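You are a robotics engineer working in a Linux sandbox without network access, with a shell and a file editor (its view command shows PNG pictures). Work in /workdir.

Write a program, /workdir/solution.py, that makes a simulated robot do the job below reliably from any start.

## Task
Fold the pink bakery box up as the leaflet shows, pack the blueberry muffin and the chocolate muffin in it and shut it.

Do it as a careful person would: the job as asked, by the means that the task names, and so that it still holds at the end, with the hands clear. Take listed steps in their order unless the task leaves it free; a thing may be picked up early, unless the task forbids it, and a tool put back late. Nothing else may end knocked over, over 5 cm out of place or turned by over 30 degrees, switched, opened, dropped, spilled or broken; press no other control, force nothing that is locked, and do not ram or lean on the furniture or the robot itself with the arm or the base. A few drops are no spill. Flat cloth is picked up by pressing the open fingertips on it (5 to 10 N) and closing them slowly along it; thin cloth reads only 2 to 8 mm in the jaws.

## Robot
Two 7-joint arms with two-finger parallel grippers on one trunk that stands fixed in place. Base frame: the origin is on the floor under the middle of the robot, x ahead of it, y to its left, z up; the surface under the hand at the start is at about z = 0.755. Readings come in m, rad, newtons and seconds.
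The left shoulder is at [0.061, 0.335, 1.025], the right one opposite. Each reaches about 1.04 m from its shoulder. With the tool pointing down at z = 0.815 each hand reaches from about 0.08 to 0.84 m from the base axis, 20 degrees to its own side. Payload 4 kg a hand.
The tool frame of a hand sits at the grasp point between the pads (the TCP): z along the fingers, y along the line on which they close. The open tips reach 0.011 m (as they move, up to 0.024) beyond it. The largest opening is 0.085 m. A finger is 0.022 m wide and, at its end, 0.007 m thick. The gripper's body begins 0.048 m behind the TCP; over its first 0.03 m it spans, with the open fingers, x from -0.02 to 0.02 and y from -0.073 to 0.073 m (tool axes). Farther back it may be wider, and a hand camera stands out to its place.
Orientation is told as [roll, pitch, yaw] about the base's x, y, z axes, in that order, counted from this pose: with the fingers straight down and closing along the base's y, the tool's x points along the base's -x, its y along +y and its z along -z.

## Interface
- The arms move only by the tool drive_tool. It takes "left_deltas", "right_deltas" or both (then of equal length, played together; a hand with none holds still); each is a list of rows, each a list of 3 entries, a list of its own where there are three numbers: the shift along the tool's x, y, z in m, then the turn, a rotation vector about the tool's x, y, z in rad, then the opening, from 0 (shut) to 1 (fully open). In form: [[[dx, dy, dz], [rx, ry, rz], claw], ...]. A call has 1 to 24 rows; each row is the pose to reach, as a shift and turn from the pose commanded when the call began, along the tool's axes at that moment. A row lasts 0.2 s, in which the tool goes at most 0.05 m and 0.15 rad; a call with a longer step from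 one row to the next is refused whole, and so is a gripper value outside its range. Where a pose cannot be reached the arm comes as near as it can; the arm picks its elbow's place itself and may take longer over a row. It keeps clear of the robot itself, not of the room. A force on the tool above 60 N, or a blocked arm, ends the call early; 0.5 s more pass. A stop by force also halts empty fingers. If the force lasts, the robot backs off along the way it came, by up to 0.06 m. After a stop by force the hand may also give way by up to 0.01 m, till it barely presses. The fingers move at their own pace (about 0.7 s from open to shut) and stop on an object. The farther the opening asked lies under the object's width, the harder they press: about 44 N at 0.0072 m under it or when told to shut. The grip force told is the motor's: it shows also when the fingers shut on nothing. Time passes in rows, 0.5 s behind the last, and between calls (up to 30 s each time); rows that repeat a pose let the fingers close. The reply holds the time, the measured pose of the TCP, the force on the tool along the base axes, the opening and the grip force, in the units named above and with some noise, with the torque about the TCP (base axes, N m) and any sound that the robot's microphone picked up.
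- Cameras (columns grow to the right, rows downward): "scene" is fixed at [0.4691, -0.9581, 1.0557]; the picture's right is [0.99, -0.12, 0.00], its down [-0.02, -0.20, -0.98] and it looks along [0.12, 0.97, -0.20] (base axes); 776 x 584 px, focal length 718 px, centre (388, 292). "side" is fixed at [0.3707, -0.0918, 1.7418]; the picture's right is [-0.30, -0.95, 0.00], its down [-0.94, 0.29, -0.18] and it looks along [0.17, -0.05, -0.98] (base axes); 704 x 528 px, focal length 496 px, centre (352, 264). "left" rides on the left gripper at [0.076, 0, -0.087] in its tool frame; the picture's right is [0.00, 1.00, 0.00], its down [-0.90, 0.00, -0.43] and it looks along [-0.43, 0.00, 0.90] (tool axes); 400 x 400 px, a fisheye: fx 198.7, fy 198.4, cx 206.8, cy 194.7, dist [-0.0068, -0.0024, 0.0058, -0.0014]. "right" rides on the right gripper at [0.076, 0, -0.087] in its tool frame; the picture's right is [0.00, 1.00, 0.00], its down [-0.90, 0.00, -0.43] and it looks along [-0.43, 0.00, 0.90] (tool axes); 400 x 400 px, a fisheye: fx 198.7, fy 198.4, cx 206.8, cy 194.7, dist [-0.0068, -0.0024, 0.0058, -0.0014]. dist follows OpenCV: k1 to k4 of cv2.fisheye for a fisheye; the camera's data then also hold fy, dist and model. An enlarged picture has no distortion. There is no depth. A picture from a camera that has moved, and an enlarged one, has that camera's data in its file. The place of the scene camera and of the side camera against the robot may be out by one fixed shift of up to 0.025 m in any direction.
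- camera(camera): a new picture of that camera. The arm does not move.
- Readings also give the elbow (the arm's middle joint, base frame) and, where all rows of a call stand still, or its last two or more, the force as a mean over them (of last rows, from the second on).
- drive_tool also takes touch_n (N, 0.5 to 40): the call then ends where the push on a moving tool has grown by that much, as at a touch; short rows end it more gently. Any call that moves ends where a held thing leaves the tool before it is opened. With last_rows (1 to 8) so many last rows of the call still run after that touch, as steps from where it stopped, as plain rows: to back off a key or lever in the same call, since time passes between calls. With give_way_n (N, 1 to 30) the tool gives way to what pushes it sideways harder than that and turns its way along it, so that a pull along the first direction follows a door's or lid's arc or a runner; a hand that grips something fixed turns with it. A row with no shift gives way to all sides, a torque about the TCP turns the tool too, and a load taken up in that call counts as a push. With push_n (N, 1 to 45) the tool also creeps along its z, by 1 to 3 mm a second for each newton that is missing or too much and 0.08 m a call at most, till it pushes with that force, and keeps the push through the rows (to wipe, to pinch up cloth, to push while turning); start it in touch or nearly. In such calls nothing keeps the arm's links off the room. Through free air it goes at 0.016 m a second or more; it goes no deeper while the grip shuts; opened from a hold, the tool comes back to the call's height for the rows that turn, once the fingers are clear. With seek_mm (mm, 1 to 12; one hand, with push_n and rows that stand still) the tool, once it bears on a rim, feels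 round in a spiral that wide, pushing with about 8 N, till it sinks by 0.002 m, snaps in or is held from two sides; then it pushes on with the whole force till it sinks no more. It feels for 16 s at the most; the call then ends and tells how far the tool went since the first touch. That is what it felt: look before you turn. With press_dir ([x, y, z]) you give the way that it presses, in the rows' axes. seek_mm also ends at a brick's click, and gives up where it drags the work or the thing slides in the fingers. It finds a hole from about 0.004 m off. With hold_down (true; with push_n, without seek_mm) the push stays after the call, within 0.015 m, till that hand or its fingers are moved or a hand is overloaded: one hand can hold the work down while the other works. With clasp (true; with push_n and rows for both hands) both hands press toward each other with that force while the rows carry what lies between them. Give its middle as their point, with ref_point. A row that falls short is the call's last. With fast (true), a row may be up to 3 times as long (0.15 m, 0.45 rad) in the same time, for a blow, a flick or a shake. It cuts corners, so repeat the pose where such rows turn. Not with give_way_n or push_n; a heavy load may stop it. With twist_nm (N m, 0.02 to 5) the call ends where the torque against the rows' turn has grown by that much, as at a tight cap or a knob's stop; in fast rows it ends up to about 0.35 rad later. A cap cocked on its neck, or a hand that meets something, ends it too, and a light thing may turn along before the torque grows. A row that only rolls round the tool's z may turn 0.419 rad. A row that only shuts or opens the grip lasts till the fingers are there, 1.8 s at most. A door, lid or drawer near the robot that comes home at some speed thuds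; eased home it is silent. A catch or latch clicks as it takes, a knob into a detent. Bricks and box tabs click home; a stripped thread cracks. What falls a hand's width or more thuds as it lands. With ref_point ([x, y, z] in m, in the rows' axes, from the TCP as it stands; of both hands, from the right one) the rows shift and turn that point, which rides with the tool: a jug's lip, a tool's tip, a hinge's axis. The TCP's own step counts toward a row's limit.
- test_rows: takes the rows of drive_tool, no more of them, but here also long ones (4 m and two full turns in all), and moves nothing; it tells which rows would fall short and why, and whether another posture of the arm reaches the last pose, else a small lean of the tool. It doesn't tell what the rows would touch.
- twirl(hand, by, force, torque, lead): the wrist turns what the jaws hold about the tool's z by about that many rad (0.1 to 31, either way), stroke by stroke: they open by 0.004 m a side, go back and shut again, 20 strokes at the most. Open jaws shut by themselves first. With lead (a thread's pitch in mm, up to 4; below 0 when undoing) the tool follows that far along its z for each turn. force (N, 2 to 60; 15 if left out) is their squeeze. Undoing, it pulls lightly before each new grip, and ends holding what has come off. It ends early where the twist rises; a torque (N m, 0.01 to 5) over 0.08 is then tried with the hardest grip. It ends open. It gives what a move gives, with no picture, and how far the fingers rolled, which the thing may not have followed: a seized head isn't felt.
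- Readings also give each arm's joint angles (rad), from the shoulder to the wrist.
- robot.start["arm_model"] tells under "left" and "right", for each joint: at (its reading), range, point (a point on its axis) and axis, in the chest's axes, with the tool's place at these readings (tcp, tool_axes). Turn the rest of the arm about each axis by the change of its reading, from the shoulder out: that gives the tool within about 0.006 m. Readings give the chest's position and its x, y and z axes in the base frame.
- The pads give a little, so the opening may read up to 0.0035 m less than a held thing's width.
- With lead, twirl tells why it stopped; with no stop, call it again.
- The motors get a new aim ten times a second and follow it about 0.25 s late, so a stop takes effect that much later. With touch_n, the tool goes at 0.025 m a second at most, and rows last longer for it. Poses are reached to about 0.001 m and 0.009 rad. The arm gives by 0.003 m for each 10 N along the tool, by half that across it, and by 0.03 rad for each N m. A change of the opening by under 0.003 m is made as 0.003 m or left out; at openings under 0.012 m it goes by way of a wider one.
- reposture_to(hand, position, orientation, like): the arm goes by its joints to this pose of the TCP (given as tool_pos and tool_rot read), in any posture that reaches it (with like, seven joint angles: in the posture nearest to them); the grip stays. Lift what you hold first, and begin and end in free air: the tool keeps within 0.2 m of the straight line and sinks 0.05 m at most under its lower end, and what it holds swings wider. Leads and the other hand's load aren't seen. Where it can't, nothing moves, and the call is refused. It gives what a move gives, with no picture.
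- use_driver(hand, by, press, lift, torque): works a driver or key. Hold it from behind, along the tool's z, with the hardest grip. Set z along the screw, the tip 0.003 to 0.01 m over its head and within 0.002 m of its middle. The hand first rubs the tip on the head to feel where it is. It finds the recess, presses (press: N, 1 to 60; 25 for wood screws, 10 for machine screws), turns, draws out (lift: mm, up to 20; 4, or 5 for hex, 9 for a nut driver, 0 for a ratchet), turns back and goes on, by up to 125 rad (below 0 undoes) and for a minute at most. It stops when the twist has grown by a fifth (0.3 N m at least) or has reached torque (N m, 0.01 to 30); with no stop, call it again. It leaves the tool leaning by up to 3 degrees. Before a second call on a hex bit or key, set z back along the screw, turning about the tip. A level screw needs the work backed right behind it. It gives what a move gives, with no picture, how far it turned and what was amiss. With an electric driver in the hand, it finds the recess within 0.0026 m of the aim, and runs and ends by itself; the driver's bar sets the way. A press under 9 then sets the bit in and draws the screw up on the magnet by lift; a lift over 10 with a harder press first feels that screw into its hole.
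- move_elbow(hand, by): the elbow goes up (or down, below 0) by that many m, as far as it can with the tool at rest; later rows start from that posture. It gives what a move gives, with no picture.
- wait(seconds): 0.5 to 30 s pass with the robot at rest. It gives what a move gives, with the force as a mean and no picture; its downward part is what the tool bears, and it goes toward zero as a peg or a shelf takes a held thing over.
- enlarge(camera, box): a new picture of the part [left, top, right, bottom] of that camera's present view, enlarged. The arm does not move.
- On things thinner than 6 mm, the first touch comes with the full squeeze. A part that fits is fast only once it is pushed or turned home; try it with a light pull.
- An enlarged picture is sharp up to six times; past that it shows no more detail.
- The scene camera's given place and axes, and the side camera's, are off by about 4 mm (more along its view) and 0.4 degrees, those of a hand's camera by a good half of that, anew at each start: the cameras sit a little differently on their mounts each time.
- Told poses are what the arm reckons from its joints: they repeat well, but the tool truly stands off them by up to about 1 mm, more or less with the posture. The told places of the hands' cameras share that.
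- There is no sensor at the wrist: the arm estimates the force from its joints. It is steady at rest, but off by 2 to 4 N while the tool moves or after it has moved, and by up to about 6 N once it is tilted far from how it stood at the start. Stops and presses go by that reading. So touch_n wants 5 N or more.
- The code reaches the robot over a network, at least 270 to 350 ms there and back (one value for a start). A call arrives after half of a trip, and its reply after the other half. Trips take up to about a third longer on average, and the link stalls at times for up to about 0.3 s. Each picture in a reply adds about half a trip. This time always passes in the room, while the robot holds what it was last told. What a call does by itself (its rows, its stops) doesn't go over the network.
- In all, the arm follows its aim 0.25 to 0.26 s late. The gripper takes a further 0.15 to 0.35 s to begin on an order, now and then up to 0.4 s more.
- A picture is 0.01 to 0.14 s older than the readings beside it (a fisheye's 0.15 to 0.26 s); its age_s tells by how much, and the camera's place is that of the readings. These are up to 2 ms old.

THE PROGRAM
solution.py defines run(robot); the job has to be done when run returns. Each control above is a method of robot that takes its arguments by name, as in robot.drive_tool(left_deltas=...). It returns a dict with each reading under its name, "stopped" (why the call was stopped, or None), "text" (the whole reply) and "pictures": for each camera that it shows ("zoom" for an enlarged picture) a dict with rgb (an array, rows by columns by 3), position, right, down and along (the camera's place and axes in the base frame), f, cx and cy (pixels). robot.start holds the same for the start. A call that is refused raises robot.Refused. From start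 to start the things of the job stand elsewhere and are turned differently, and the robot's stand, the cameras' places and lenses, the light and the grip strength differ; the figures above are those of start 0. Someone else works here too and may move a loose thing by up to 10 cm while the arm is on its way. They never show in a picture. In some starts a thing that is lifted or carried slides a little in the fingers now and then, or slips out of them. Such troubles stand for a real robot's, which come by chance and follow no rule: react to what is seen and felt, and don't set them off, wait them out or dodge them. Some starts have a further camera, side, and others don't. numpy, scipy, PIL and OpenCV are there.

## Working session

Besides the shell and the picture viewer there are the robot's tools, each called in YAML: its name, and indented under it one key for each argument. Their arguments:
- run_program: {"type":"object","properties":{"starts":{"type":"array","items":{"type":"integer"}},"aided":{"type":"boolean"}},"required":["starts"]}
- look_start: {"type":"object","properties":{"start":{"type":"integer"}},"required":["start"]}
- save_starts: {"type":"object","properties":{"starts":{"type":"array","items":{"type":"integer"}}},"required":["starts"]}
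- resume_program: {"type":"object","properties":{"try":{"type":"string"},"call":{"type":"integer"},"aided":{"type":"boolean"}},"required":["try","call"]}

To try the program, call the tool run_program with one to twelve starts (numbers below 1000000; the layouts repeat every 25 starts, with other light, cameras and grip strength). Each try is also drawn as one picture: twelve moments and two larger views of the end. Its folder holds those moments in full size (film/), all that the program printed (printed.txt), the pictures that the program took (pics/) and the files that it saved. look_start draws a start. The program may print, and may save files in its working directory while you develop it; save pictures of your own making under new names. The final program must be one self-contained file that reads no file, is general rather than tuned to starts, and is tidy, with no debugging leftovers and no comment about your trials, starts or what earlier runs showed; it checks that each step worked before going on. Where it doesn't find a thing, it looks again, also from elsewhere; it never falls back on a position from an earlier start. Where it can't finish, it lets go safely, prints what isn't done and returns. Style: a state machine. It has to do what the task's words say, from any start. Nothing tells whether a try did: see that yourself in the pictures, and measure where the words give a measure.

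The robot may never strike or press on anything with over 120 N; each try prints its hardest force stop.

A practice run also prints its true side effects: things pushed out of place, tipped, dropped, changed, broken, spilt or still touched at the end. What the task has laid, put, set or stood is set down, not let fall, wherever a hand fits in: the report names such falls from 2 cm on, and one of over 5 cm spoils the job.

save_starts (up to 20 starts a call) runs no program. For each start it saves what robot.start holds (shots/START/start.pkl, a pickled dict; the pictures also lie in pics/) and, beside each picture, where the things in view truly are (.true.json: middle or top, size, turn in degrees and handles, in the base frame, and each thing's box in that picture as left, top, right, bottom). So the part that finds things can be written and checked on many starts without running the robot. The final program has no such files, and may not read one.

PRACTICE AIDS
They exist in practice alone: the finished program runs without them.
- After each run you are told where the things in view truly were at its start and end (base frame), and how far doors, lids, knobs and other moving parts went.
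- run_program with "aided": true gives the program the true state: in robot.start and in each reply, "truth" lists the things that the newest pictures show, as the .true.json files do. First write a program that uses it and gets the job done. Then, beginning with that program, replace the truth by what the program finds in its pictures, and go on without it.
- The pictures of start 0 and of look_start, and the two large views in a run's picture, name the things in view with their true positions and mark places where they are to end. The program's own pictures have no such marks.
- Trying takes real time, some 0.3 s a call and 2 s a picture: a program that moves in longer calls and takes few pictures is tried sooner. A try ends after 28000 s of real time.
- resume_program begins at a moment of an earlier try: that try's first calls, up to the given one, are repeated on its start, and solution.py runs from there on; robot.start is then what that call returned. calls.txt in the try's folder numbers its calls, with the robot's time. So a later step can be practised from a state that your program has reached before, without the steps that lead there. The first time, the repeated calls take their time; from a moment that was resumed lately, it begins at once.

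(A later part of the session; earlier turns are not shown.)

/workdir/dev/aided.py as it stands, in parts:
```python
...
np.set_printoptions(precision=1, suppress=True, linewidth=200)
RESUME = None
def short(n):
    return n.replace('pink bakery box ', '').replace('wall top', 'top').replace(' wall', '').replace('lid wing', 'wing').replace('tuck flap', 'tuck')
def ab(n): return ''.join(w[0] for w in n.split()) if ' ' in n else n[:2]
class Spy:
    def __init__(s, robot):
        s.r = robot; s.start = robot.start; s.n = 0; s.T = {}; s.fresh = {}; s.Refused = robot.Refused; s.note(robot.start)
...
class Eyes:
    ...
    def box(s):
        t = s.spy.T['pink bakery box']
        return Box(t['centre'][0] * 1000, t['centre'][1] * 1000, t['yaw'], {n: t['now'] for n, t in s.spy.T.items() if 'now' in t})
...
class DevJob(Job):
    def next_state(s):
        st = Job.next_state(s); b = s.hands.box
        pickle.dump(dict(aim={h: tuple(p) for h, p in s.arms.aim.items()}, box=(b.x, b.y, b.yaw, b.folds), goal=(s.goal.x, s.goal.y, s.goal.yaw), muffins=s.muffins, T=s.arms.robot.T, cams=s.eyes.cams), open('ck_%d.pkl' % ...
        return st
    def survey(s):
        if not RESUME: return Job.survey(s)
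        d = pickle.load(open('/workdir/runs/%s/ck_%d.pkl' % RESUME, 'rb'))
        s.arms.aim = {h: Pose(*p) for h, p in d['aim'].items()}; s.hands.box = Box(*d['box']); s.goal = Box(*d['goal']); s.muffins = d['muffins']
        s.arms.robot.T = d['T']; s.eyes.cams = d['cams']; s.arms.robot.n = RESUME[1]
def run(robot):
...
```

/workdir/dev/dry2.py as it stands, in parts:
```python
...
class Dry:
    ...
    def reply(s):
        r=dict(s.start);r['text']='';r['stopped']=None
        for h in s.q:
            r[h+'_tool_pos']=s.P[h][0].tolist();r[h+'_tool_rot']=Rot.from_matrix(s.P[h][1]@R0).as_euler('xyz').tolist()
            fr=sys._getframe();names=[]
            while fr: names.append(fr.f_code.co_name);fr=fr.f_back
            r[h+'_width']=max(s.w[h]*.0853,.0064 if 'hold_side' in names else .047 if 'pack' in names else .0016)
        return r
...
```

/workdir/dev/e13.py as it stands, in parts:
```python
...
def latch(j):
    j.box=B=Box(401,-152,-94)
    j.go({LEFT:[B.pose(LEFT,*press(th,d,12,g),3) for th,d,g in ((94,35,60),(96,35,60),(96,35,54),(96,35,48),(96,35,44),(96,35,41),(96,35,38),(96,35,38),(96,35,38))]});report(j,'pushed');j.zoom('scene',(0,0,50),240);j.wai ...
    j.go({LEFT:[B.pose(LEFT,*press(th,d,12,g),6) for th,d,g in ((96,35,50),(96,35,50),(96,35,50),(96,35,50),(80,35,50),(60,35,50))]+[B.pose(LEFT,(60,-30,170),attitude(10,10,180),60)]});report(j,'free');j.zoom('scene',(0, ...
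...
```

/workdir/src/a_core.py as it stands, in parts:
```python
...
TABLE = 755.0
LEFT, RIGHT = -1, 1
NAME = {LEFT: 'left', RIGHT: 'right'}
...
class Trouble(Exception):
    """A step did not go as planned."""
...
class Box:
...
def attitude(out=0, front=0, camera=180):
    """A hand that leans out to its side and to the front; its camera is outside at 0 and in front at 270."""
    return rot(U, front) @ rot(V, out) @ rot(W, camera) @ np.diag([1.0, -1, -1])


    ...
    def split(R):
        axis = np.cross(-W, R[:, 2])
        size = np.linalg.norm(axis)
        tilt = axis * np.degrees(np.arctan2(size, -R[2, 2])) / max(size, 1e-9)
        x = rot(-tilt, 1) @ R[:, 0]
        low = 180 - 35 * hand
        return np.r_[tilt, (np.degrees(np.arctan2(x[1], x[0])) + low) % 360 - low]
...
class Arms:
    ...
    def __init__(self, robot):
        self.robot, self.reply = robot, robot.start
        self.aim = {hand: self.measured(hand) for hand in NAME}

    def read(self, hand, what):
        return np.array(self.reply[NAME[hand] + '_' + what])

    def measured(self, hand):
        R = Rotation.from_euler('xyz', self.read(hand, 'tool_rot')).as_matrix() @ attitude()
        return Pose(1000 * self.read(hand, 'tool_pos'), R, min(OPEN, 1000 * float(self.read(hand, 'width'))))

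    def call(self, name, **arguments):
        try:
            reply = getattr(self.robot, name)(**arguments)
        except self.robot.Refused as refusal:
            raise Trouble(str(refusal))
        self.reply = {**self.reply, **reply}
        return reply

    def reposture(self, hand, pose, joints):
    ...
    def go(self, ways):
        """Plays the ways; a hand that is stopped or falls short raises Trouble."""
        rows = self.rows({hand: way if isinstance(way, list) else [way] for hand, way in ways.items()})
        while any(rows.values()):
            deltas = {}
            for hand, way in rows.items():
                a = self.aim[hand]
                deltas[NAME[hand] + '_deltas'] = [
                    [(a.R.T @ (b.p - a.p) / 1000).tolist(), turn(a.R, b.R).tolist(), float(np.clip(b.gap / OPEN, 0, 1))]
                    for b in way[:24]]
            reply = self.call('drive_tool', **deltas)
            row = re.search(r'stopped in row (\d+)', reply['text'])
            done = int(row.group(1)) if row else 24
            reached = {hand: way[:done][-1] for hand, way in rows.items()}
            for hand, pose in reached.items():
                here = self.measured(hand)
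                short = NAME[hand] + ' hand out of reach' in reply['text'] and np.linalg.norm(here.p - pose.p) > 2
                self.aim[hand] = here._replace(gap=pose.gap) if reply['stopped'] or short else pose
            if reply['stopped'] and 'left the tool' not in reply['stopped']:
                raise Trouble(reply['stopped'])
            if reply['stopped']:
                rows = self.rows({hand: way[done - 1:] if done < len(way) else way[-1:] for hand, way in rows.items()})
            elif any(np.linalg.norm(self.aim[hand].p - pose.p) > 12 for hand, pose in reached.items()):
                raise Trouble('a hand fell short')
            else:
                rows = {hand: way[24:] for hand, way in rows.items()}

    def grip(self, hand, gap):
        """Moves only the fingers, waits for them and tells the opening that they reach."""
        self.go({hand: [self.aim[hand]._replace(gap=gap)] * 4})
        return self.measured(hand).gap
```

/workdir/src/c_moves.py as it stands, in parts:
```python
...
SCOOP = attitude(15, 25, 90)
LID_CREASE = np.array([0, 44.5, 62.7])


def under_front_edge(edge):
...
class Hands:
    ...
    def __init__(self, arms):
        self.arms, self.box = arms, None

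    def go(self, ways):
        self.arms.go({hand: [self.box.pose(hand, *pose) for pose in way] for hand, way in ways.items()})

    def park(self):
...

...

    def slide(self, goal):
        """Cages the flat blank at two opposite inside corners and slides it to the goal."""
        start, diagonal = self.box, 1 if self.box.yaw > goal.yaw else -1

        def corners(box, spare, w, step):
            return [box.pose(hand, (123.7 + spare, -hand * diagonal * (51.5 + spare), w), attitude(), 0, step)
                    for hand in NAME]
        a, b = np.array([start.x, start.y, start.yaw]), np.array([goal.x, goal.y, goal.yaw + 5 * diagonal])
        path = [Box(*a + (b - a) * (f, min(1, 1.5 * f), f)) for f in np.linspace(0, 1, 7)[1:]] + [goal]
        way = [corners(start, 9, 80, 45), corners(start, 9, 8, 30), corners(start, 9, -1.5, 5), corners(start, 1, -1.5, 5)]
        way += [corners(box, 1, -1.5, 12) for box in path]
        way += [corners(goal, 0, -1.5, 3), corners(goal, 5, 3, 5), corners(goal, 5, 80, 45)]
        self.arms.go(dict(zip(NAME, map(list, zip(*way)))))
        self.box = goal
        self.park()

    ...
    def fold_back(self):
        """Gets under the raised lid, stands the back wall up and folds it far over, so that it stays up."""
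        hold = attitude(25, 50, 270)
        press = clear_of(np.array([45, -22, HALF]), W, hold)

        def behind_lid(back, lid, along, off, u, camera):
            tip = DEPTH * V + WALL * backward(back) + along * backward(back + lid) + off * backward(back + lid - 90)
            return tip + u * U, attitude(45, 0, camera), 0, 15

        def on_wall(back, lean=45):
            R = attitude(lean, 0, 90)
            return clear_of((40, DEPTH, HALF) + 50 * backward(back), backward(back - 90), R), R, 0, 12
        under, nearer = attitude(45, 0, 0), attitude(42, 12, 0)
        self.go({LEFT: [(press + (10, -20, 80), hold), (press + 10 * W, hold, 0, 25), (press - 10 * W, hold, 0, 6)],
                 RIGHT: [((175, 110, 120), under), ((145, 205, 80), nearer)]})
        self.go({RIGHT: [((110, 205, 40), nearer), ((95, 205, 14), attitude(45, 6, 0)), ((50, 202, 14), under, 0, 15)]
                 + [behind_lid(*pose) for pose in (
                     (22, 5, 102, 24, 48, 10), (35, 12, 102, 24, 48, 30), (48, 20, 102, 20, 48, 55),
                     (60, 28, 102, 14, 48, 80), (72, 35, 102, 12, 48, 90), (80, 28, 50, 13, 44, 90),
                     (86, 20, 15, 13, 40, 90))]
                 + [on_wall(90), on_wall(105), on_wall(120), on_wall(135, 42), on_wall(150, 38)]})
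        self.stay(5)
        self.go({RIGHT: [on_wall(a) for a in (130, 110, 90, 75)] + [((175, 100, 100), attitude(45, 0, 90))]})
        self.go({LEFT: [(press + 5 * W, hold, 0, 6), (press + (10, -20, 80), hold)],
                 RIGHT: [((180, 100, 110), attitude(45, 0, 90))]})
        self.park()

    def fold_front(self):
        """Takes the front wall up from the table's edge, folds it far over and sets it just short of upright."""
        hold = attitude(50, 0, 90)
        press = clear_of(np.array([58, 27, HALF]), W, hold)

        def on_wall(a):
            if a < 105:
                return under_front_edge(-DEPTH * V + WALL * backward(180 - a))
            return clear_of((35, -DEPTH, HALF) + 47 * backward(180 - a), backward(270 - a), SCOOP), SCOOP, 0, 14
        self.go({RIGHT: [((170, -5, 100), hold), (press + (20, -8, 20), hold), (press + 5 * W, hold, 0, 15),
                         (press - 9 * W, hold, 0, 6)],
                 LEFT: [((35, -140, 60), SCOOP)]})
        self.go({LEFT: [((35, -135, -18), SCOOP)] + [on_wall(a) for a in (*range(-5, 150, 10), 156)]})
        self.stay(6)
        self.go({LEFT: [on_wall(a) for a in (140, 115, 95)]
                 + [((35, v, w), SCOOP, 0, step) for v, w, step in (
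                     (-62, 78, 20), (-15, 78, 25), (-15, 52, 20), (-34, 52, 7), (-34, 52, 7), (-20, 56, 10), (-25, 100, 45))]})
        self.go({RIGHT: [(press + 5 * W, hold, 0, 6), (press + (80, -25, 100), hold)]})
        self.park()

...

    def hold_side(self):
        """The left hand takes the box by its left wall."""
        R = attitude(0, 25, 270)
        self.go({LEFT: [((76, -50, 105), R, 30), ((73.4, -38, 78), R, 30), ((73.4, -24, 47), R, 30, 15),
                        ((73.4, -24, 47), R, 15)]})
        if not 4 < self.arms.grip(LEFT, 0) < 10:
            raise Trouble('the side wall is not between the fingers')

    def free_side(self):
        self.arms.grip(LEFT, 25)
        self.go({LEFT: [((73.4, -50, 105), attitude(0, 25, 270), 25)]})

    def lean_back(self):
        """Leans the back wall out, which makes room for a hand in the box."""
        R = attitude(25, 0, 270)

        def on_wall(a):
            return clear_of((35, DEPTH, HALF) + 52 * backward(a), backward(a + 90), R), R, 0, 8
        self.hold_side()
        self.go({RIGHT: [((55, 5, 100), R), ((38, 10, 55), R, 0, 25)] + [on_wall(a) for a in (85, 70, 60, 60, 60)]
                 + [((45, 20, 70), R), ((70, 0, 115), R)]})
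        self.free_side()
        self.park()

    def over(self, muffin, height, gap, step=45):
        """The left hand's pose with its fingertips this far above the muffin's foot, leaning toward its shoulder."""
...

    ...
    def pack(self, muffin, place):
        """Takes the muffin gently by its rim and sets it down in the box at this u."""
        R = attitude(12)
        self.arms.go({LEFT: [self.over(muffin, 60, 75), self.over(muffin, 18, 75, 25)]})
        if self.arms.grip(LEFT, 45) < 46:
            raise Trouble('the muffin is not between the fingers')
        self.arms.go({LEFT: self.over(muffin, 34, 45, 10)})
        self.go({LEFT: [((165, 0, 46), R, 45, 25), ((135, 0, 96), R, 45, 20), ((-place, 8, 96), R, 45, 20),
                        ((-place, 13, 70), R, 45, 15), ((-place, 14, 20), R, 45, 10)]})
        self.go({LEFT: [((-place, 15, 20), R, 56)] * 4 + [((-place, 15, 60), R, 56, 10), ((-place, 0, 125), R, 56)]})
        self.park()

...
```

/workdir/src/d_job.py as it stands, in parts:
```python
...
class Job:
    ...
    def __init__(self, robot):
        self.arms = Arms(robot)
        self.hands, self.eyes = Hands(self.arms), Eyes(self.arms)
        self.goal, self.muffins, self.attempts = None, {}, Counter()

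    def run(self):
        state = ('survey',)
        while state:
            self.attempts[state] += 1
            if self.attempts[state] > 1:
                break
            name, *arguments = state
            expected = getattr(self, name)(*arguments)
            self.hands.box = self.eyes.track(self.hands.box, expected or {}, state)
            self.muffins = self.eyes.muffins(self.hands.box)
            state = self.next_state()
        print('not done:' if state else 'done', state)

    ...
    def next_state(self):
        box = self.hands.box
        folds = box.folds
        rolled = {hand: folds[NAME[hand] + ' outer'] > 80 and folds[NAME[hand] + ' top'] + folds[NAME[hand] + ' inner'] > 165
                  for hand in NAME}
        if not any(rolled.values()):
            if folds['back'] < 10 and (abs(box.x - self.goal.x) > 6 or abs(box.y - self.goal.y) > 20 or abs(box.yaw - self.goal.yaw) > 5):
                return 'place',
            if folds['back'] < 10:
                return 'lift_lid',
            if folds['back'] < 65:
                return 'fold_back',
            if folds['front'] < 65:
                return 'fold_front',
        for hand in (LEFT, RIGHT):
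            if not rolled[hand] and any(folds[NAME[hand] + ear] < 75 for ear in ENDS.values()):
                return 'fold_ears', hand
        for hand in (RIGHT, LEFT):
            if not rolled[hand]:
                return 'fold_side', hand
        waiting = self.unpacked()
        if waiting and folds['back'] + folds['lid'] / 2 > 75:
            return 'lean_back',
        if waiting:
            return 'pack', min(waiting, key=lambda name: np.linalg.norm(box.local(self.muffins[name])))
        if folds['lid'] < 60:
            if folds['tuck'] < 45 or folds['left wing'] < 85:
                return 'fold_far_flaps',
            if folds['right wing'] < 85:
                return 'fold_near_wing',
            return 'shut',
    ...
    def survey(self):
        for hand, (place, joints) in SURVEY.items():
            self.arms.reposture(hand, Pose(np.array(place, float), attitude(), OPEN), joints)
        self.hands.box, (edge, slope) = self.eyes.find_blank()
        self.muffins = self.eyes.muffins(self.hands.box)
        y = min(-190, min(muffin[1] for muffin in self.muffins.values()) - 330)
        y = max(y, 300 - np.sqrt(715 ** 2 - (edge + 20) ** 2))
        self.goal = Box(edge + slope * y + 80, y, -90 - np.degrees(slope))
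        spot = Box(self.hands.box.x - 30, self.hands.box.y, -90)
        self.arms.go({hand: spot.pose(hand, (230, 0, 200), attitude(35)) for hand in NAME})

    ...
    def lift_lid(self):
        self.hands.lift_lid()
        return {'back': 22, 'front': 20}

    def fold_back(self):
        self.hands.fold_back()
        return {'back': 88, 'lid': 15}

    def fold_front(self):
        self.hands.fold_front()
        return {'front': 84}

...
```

View /workdir/runs/040_start22/film.png

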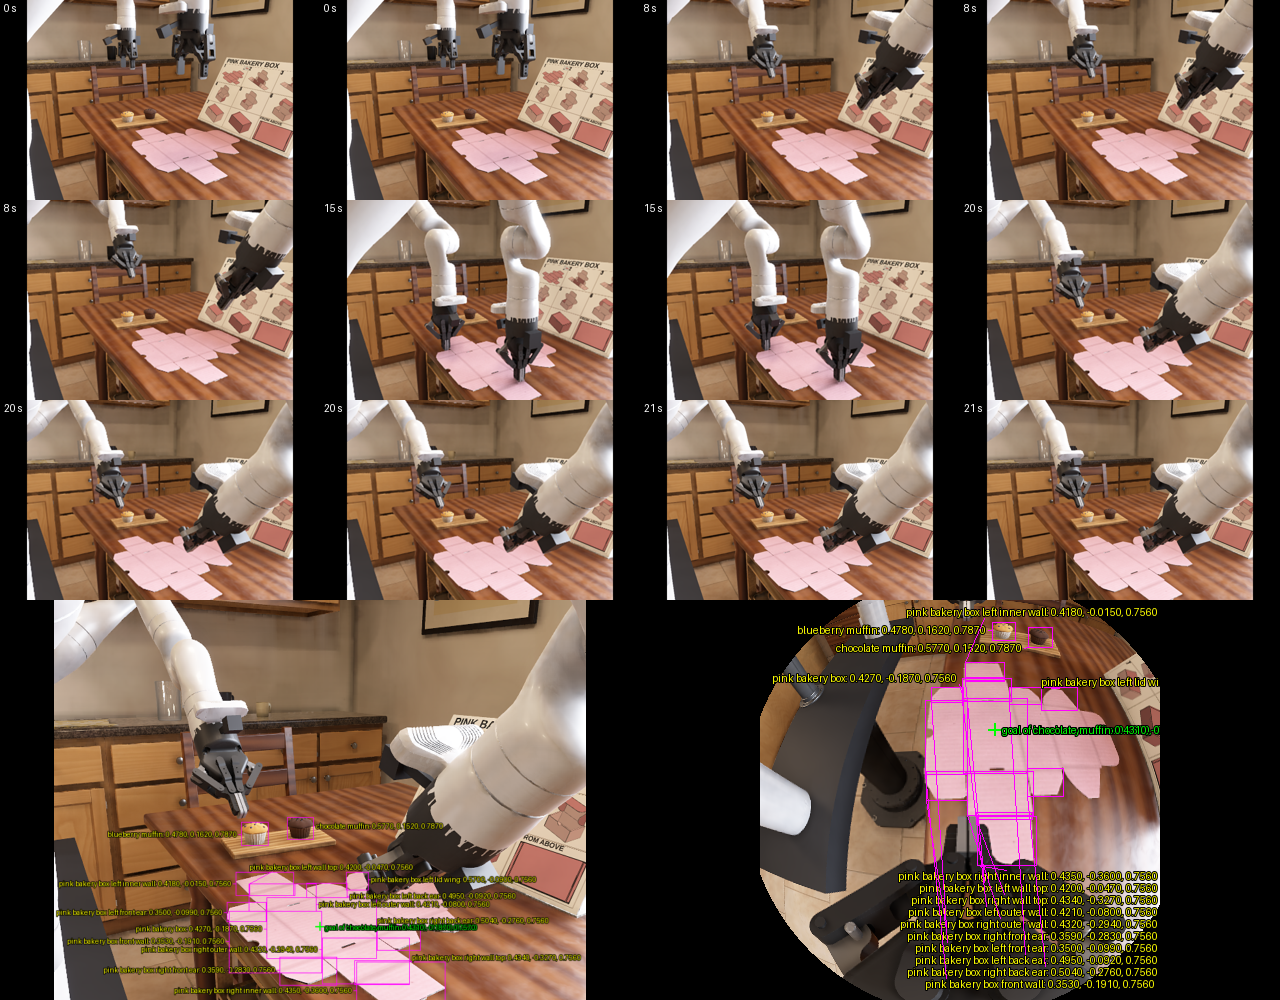

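```bash
cd /workdir; python - <<'E'
s=open('src/a_core.py').read()
s=s.replace("""        self.robot, self.reply = robot, robot.start
""","""        self.robot, self.reply, self.clicks = robot, robot.start, 0
""")
s=s.replace("""        self.reply = {**self.reply, **reply}
""","""        self.reply = {**self.reply, **reply}
        self.clicks += bool(re.search('heard:.*click', reply['text']))
""")
s=s.replace('''    def go(self, ways):
        """Plays the ways; a hand that is stopped or falls short raises Trouble."""''','''    def go(self, ways, carrying=False):
        """Plays the ways; a hand that is stopped, falls short or loses what it is carrying raises Trouble."""''')
s=s.replace("if reply['stopped'] and 'left the tool' not in reply['stopped']:","if reply['stopped'] and (carrying or 'left the tool' not in reply['stopped']):")
open('src/a_core.py','w').write(s)
s=open('src/c_moves.py').read()
s=s.replace("""        self.arms, self.box = arms, None

    def go(self, ways):
        self.arms.go({hand: [self.box.pose(hand, *pose) for pose in way] for hand, way in ways.items()})
""","""        self.arms, self.box, self.taken_from = arms, None, None

    def go(self, ways, carrying=False):
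        self.arms.go({hand: [self.box.pose(hand, *pose) for pose in way] for hand, way in ways.items()}, carrying)
""")
s=s.replace('''    def slide(self, goal):
        """Cages the flat blank at two opposite inside corners and slides it to the goal."""
        start, diagonal = self.box, 1 if self.box.yaw > goal.yaw else -1

        def corners(box, spare, w, step):
            return [box.pose(hand, (123.7 + spare, -hand * diagonal * (51.5 + spare), w), attitude(), 0, step)
                    for hand in NAME]
''','''    def retreat(self):
        """Puts back a muffin that is still held, lets go of the card and draws both hands out."""
        arms = self.arms
        if self.taken_from is not None and arms.measured(LEFT).gap > HOLD + 1:
            arms.go({LEFT: [arms.aim[LEFT]._replace(p=arms.aim[LEFT].p + 40 * W), self.over(self.taken_from, 90, HOLD),
                            self.over(self.taken_from, 18, HOLD, 15)]})
            arms.grip(LEFT, 70)
        self.taken_from = None
        for hand in NAME:
            if arms.aim[hand].gap == 0 and arms.measured(hand).gap > 1:
                arms.grip(hand, 22)
        arms.go({hand: pose._replace(p=pose.p - pose.R[:, 2] * np.clip(TABLE + 150 - pose.p[2], 0, 90), step=15)
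                 for hand, pose in arms.aim.items()})
        self.park()

    def slide(self, goal):
        """Cages the flat blank at two opposite inside corners and slides it to the goal."""
        start, diagonal = self.box, 1 if self.box.yaw > goal.yaw - 3 else -1

        def corners(box, spare, w, step):
            return [box.pose(hand, (123.7 + spare, -hand * diagonal * (51.5 + spare), w), attitude(), 0, step)
                    for hand in NAME]
''')
s=s.replace("corners(start, 1, -1.5, 5)]","corners(start, 2, -1.5, 5)]").replace("[corners(box, 1, -1.5, 12) for box in path]","[corners(box, 2, -1.5, 9) for box in path]").replace("corners(goal, 0, -1.5, 3), corners(goal, 5, 3, 5), corners(goal, 5, 80, 45)","corners(goal, 1, -1.5, 3), corners(goal, 6, 3, 5), corners(goal, 6, 80, 45)")
s=s.replace('''folds it far over and sets it just short of upright."""''','''and folds it far over, so that it stays up."""''').replace("table's edge, and folds","table's edge and folds")
s=s.replace('''        self.go({LEFT: [on_wall(a) for a in (140, 115, 95)]
                 + [((35, v, w), SCOOP, 0, step) for v, w, step in (
                     (-62, 78, 20), (-15, 78, 25), (-15, 52, 20), (-34, 52, 7), (-34, 52, 7), (-20, 56, 10), (-25, 100, 45))]})
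''','''        self.go({LEFT: [on_wall(a) for a in (135, 115, 95, 75)] + [((55, -100, 105), SCOOP)]})
''')
s=s.replace('''    def hold_side(self):
        """The left hand takes the box by its left wall."""
        R = attitude(0, 25, 270)
        self.go({LEFT: [((76, -50, 105), R, 30), ((73.4, -38, 78), R, 30), ((73.4, -24, 47), R, 30, 15),
                        ((73.4, -24, 47), R, 15)]})''','''    def latch(self, hand):
        """Presses on the top of a rolled side wall, so that its tab clicks into the floor."""
        R = attitude(8, 5, 270)
        self.go({hand: [((80, -10, 95), R), ((71.5, -6, 70), R, 0, 15)] + [((71.5, -6, 60), R, 0, 3)] * 2
                 + [((71.5, -6, 70), R, 0, 5), ((80, -10, 95), R)]})
        self.park()

    def hold_side(self):
        """The left hand takes the box by its left wall."""
        R = attitude(0, 22, 270)
        self.go({LEFT: [((76, -42, 105), R, 30), ((73.4, -30, 78), R, 30), ((73.4, -18, 48), R, 30, 15),
                        ((73.4, -18, 48), R, 15)]})''')
s=s.replace("[((73.4, -50, 105), attitude(0, 25, 270), 25)]","[((73.4, -42, 105), attitude(0, 22, 270), 25)]")
s=s.replace("""        if self.arms.grip(LEFT, 45) < 46:
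            raise Trouble('the muffin is not between the fingers')
        self.arms.go({LEFT: self.over(muffin, 34, 45, 10)})
        self.go({LEFT: [((165, 0, 46), R, 45, 25), ((135, 0, 96), R, 45, 20), ((-place, 8, 96), R, 45, 20),
                        ((-place, 13, 70), R, 45, 15), ((-place, 14, 20), R, 45, 10)]})
        self.go({LEFT: [((-place, 15, 20), R, 56)] * 4 + [((-place, 15, 60), R, 56, 10), ((-place, 0, 125), R, 56)]})
""","""        if self.arms.grip(LEFT, HOLD) < HOLD + 1:
            raise Trouble('the muffin is not between the fingers')
        self.taken_from = muffin
        self.arms.go({LEFT: self.over(muffin, 34, HOLD, 10)}, carrying=True)
        self.go({LEFT: [((165, 0, 46), R, HOLD, 25), ((135, 0, 96), R, HOLD, 20), ((-place, 8, 96), R, HOLD, 20),
                        ((-place, 13, 70), R, HOLD, 15), ((-place, 14, 20), R, HOLD, 10)]}, carrying=True)
        self.taken_from = None
        self.go({LEFT: [((-place, 15, 20), R, 56)] * 4 + [((-place, 15, 60), R, 56, 10), ((-place, 0, 125), R, 56)]})
""")
s=s.replace("LID_CREASE = np.array([0, 44.5, 62.7])\n","LID_CREASE = np.array([0, 44.5, 62.7])\nHOLD = 45                                   # the opening that holds a muffin without denting it\n")
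open('src/c_moves.py','w').write(s)
s=open('src/d_job.py').read()
s=s.replace("self.goal, self.muffins, self.attempts = None, {}, Counter()","self.goal, self.muffins, self.latched, self.attempts = None, {}, set(), Counter()")
s=s.replace("""            if self.attempts[state] > 1:
                break
            name, *arguments = state
            expected = getattr(self, name)(*arguments)
""","""            if self.attempts[state] > 3:
                break
            name, *arguments = state
            try:
                expected = getattr(self, name)(*arguments)
            except Trouble as trouble:
                print(name + ':', trouble)
                expected = self.hands.retreat()
""")
s=s.replace("""                return 'fold_side', hand
""","""                return 'fold_side', hand
            if hand not in self.latched:
                return 'latch', hand
""")
s=s.replace("""    def lean_back(self):
""","""    def latch(self, hand):
        clicks = self.arms.clicks
        self.hands.latch(hand)
        if self.arms.clicks > clicks:
            self.latched.add(hand)
        return {NAME[hand] + ' top': 89, NAME[hand] + ' inner': 90}

    def lean_back(self):
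""")
s=s.replace("folds['back'] + folds['lid'] / 2 > 75","folds['back'] + folds['lid'] / 2 > 78")
s=s.replace("edge + slope * y + 80","edge + slope * y + 78").replace("abs(box.x - self.goal.x) > 6","abs(box.x - self.goal.x) > 8")
s=s.replace("return {'back': 22, 'front': 20}","return {'back': 31}").replace("return {'back': 88, 'lid': 15}","return {'back': 81}").replace("return {'front': 84}","return {'front': 86, 'left front ear': -11, 'right front ear': -11}")
open('src/d_job.py','w').write(s)
s=open('dev/aided.py').read()
s=s.replace("RESUME = None\n","RESUME = None\nimport builtins\ndef print(*a):\n    builtins.print(*a, file=open('log.txt', 'a'))\n    if RESUME or 'done' in str(a[0]): builtins.print(*a)\n",1)
s=s.replace("cams=s.eyes.cams)","cams=s.eyes.cams, latched=s.latched)").replace("s.eyes.cams = d['cams'];","s.eyes.cams = d['cams']; s.latched = d.get('latched', set());")
s=s.replace("def ab(n): return ''.join(w[0] for w in n.split()) if ' ' in n else n[:2]","def ab(n): return ''.join(w[0] for w in n.split()) if ' ' in n else n[:3]")
open('dev/aided.py','w').write(s)
s=open('dev/dry2.py').read()
s=s.replace("r['text']='';","r['text']='heard: click';")
open('dev/dry2.py','w').write(s)
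E
python dev/dry2.py 22 | cut -c1-400; ./mk.sh src/a_core.py src/b_eyes.py src/c_moves.py src/d_job.py dev/aided.py
```

```text
22 goal 410 -190 calls 114 t 429 None {'ik left': (-4, (('fold_far_flaps',), 96, 16)), 'muffin': (28, (('fold_ears', -1), 25, 2)), 'gap fold_side': (21, (42, 9, ('cam', 'vision')))}
```

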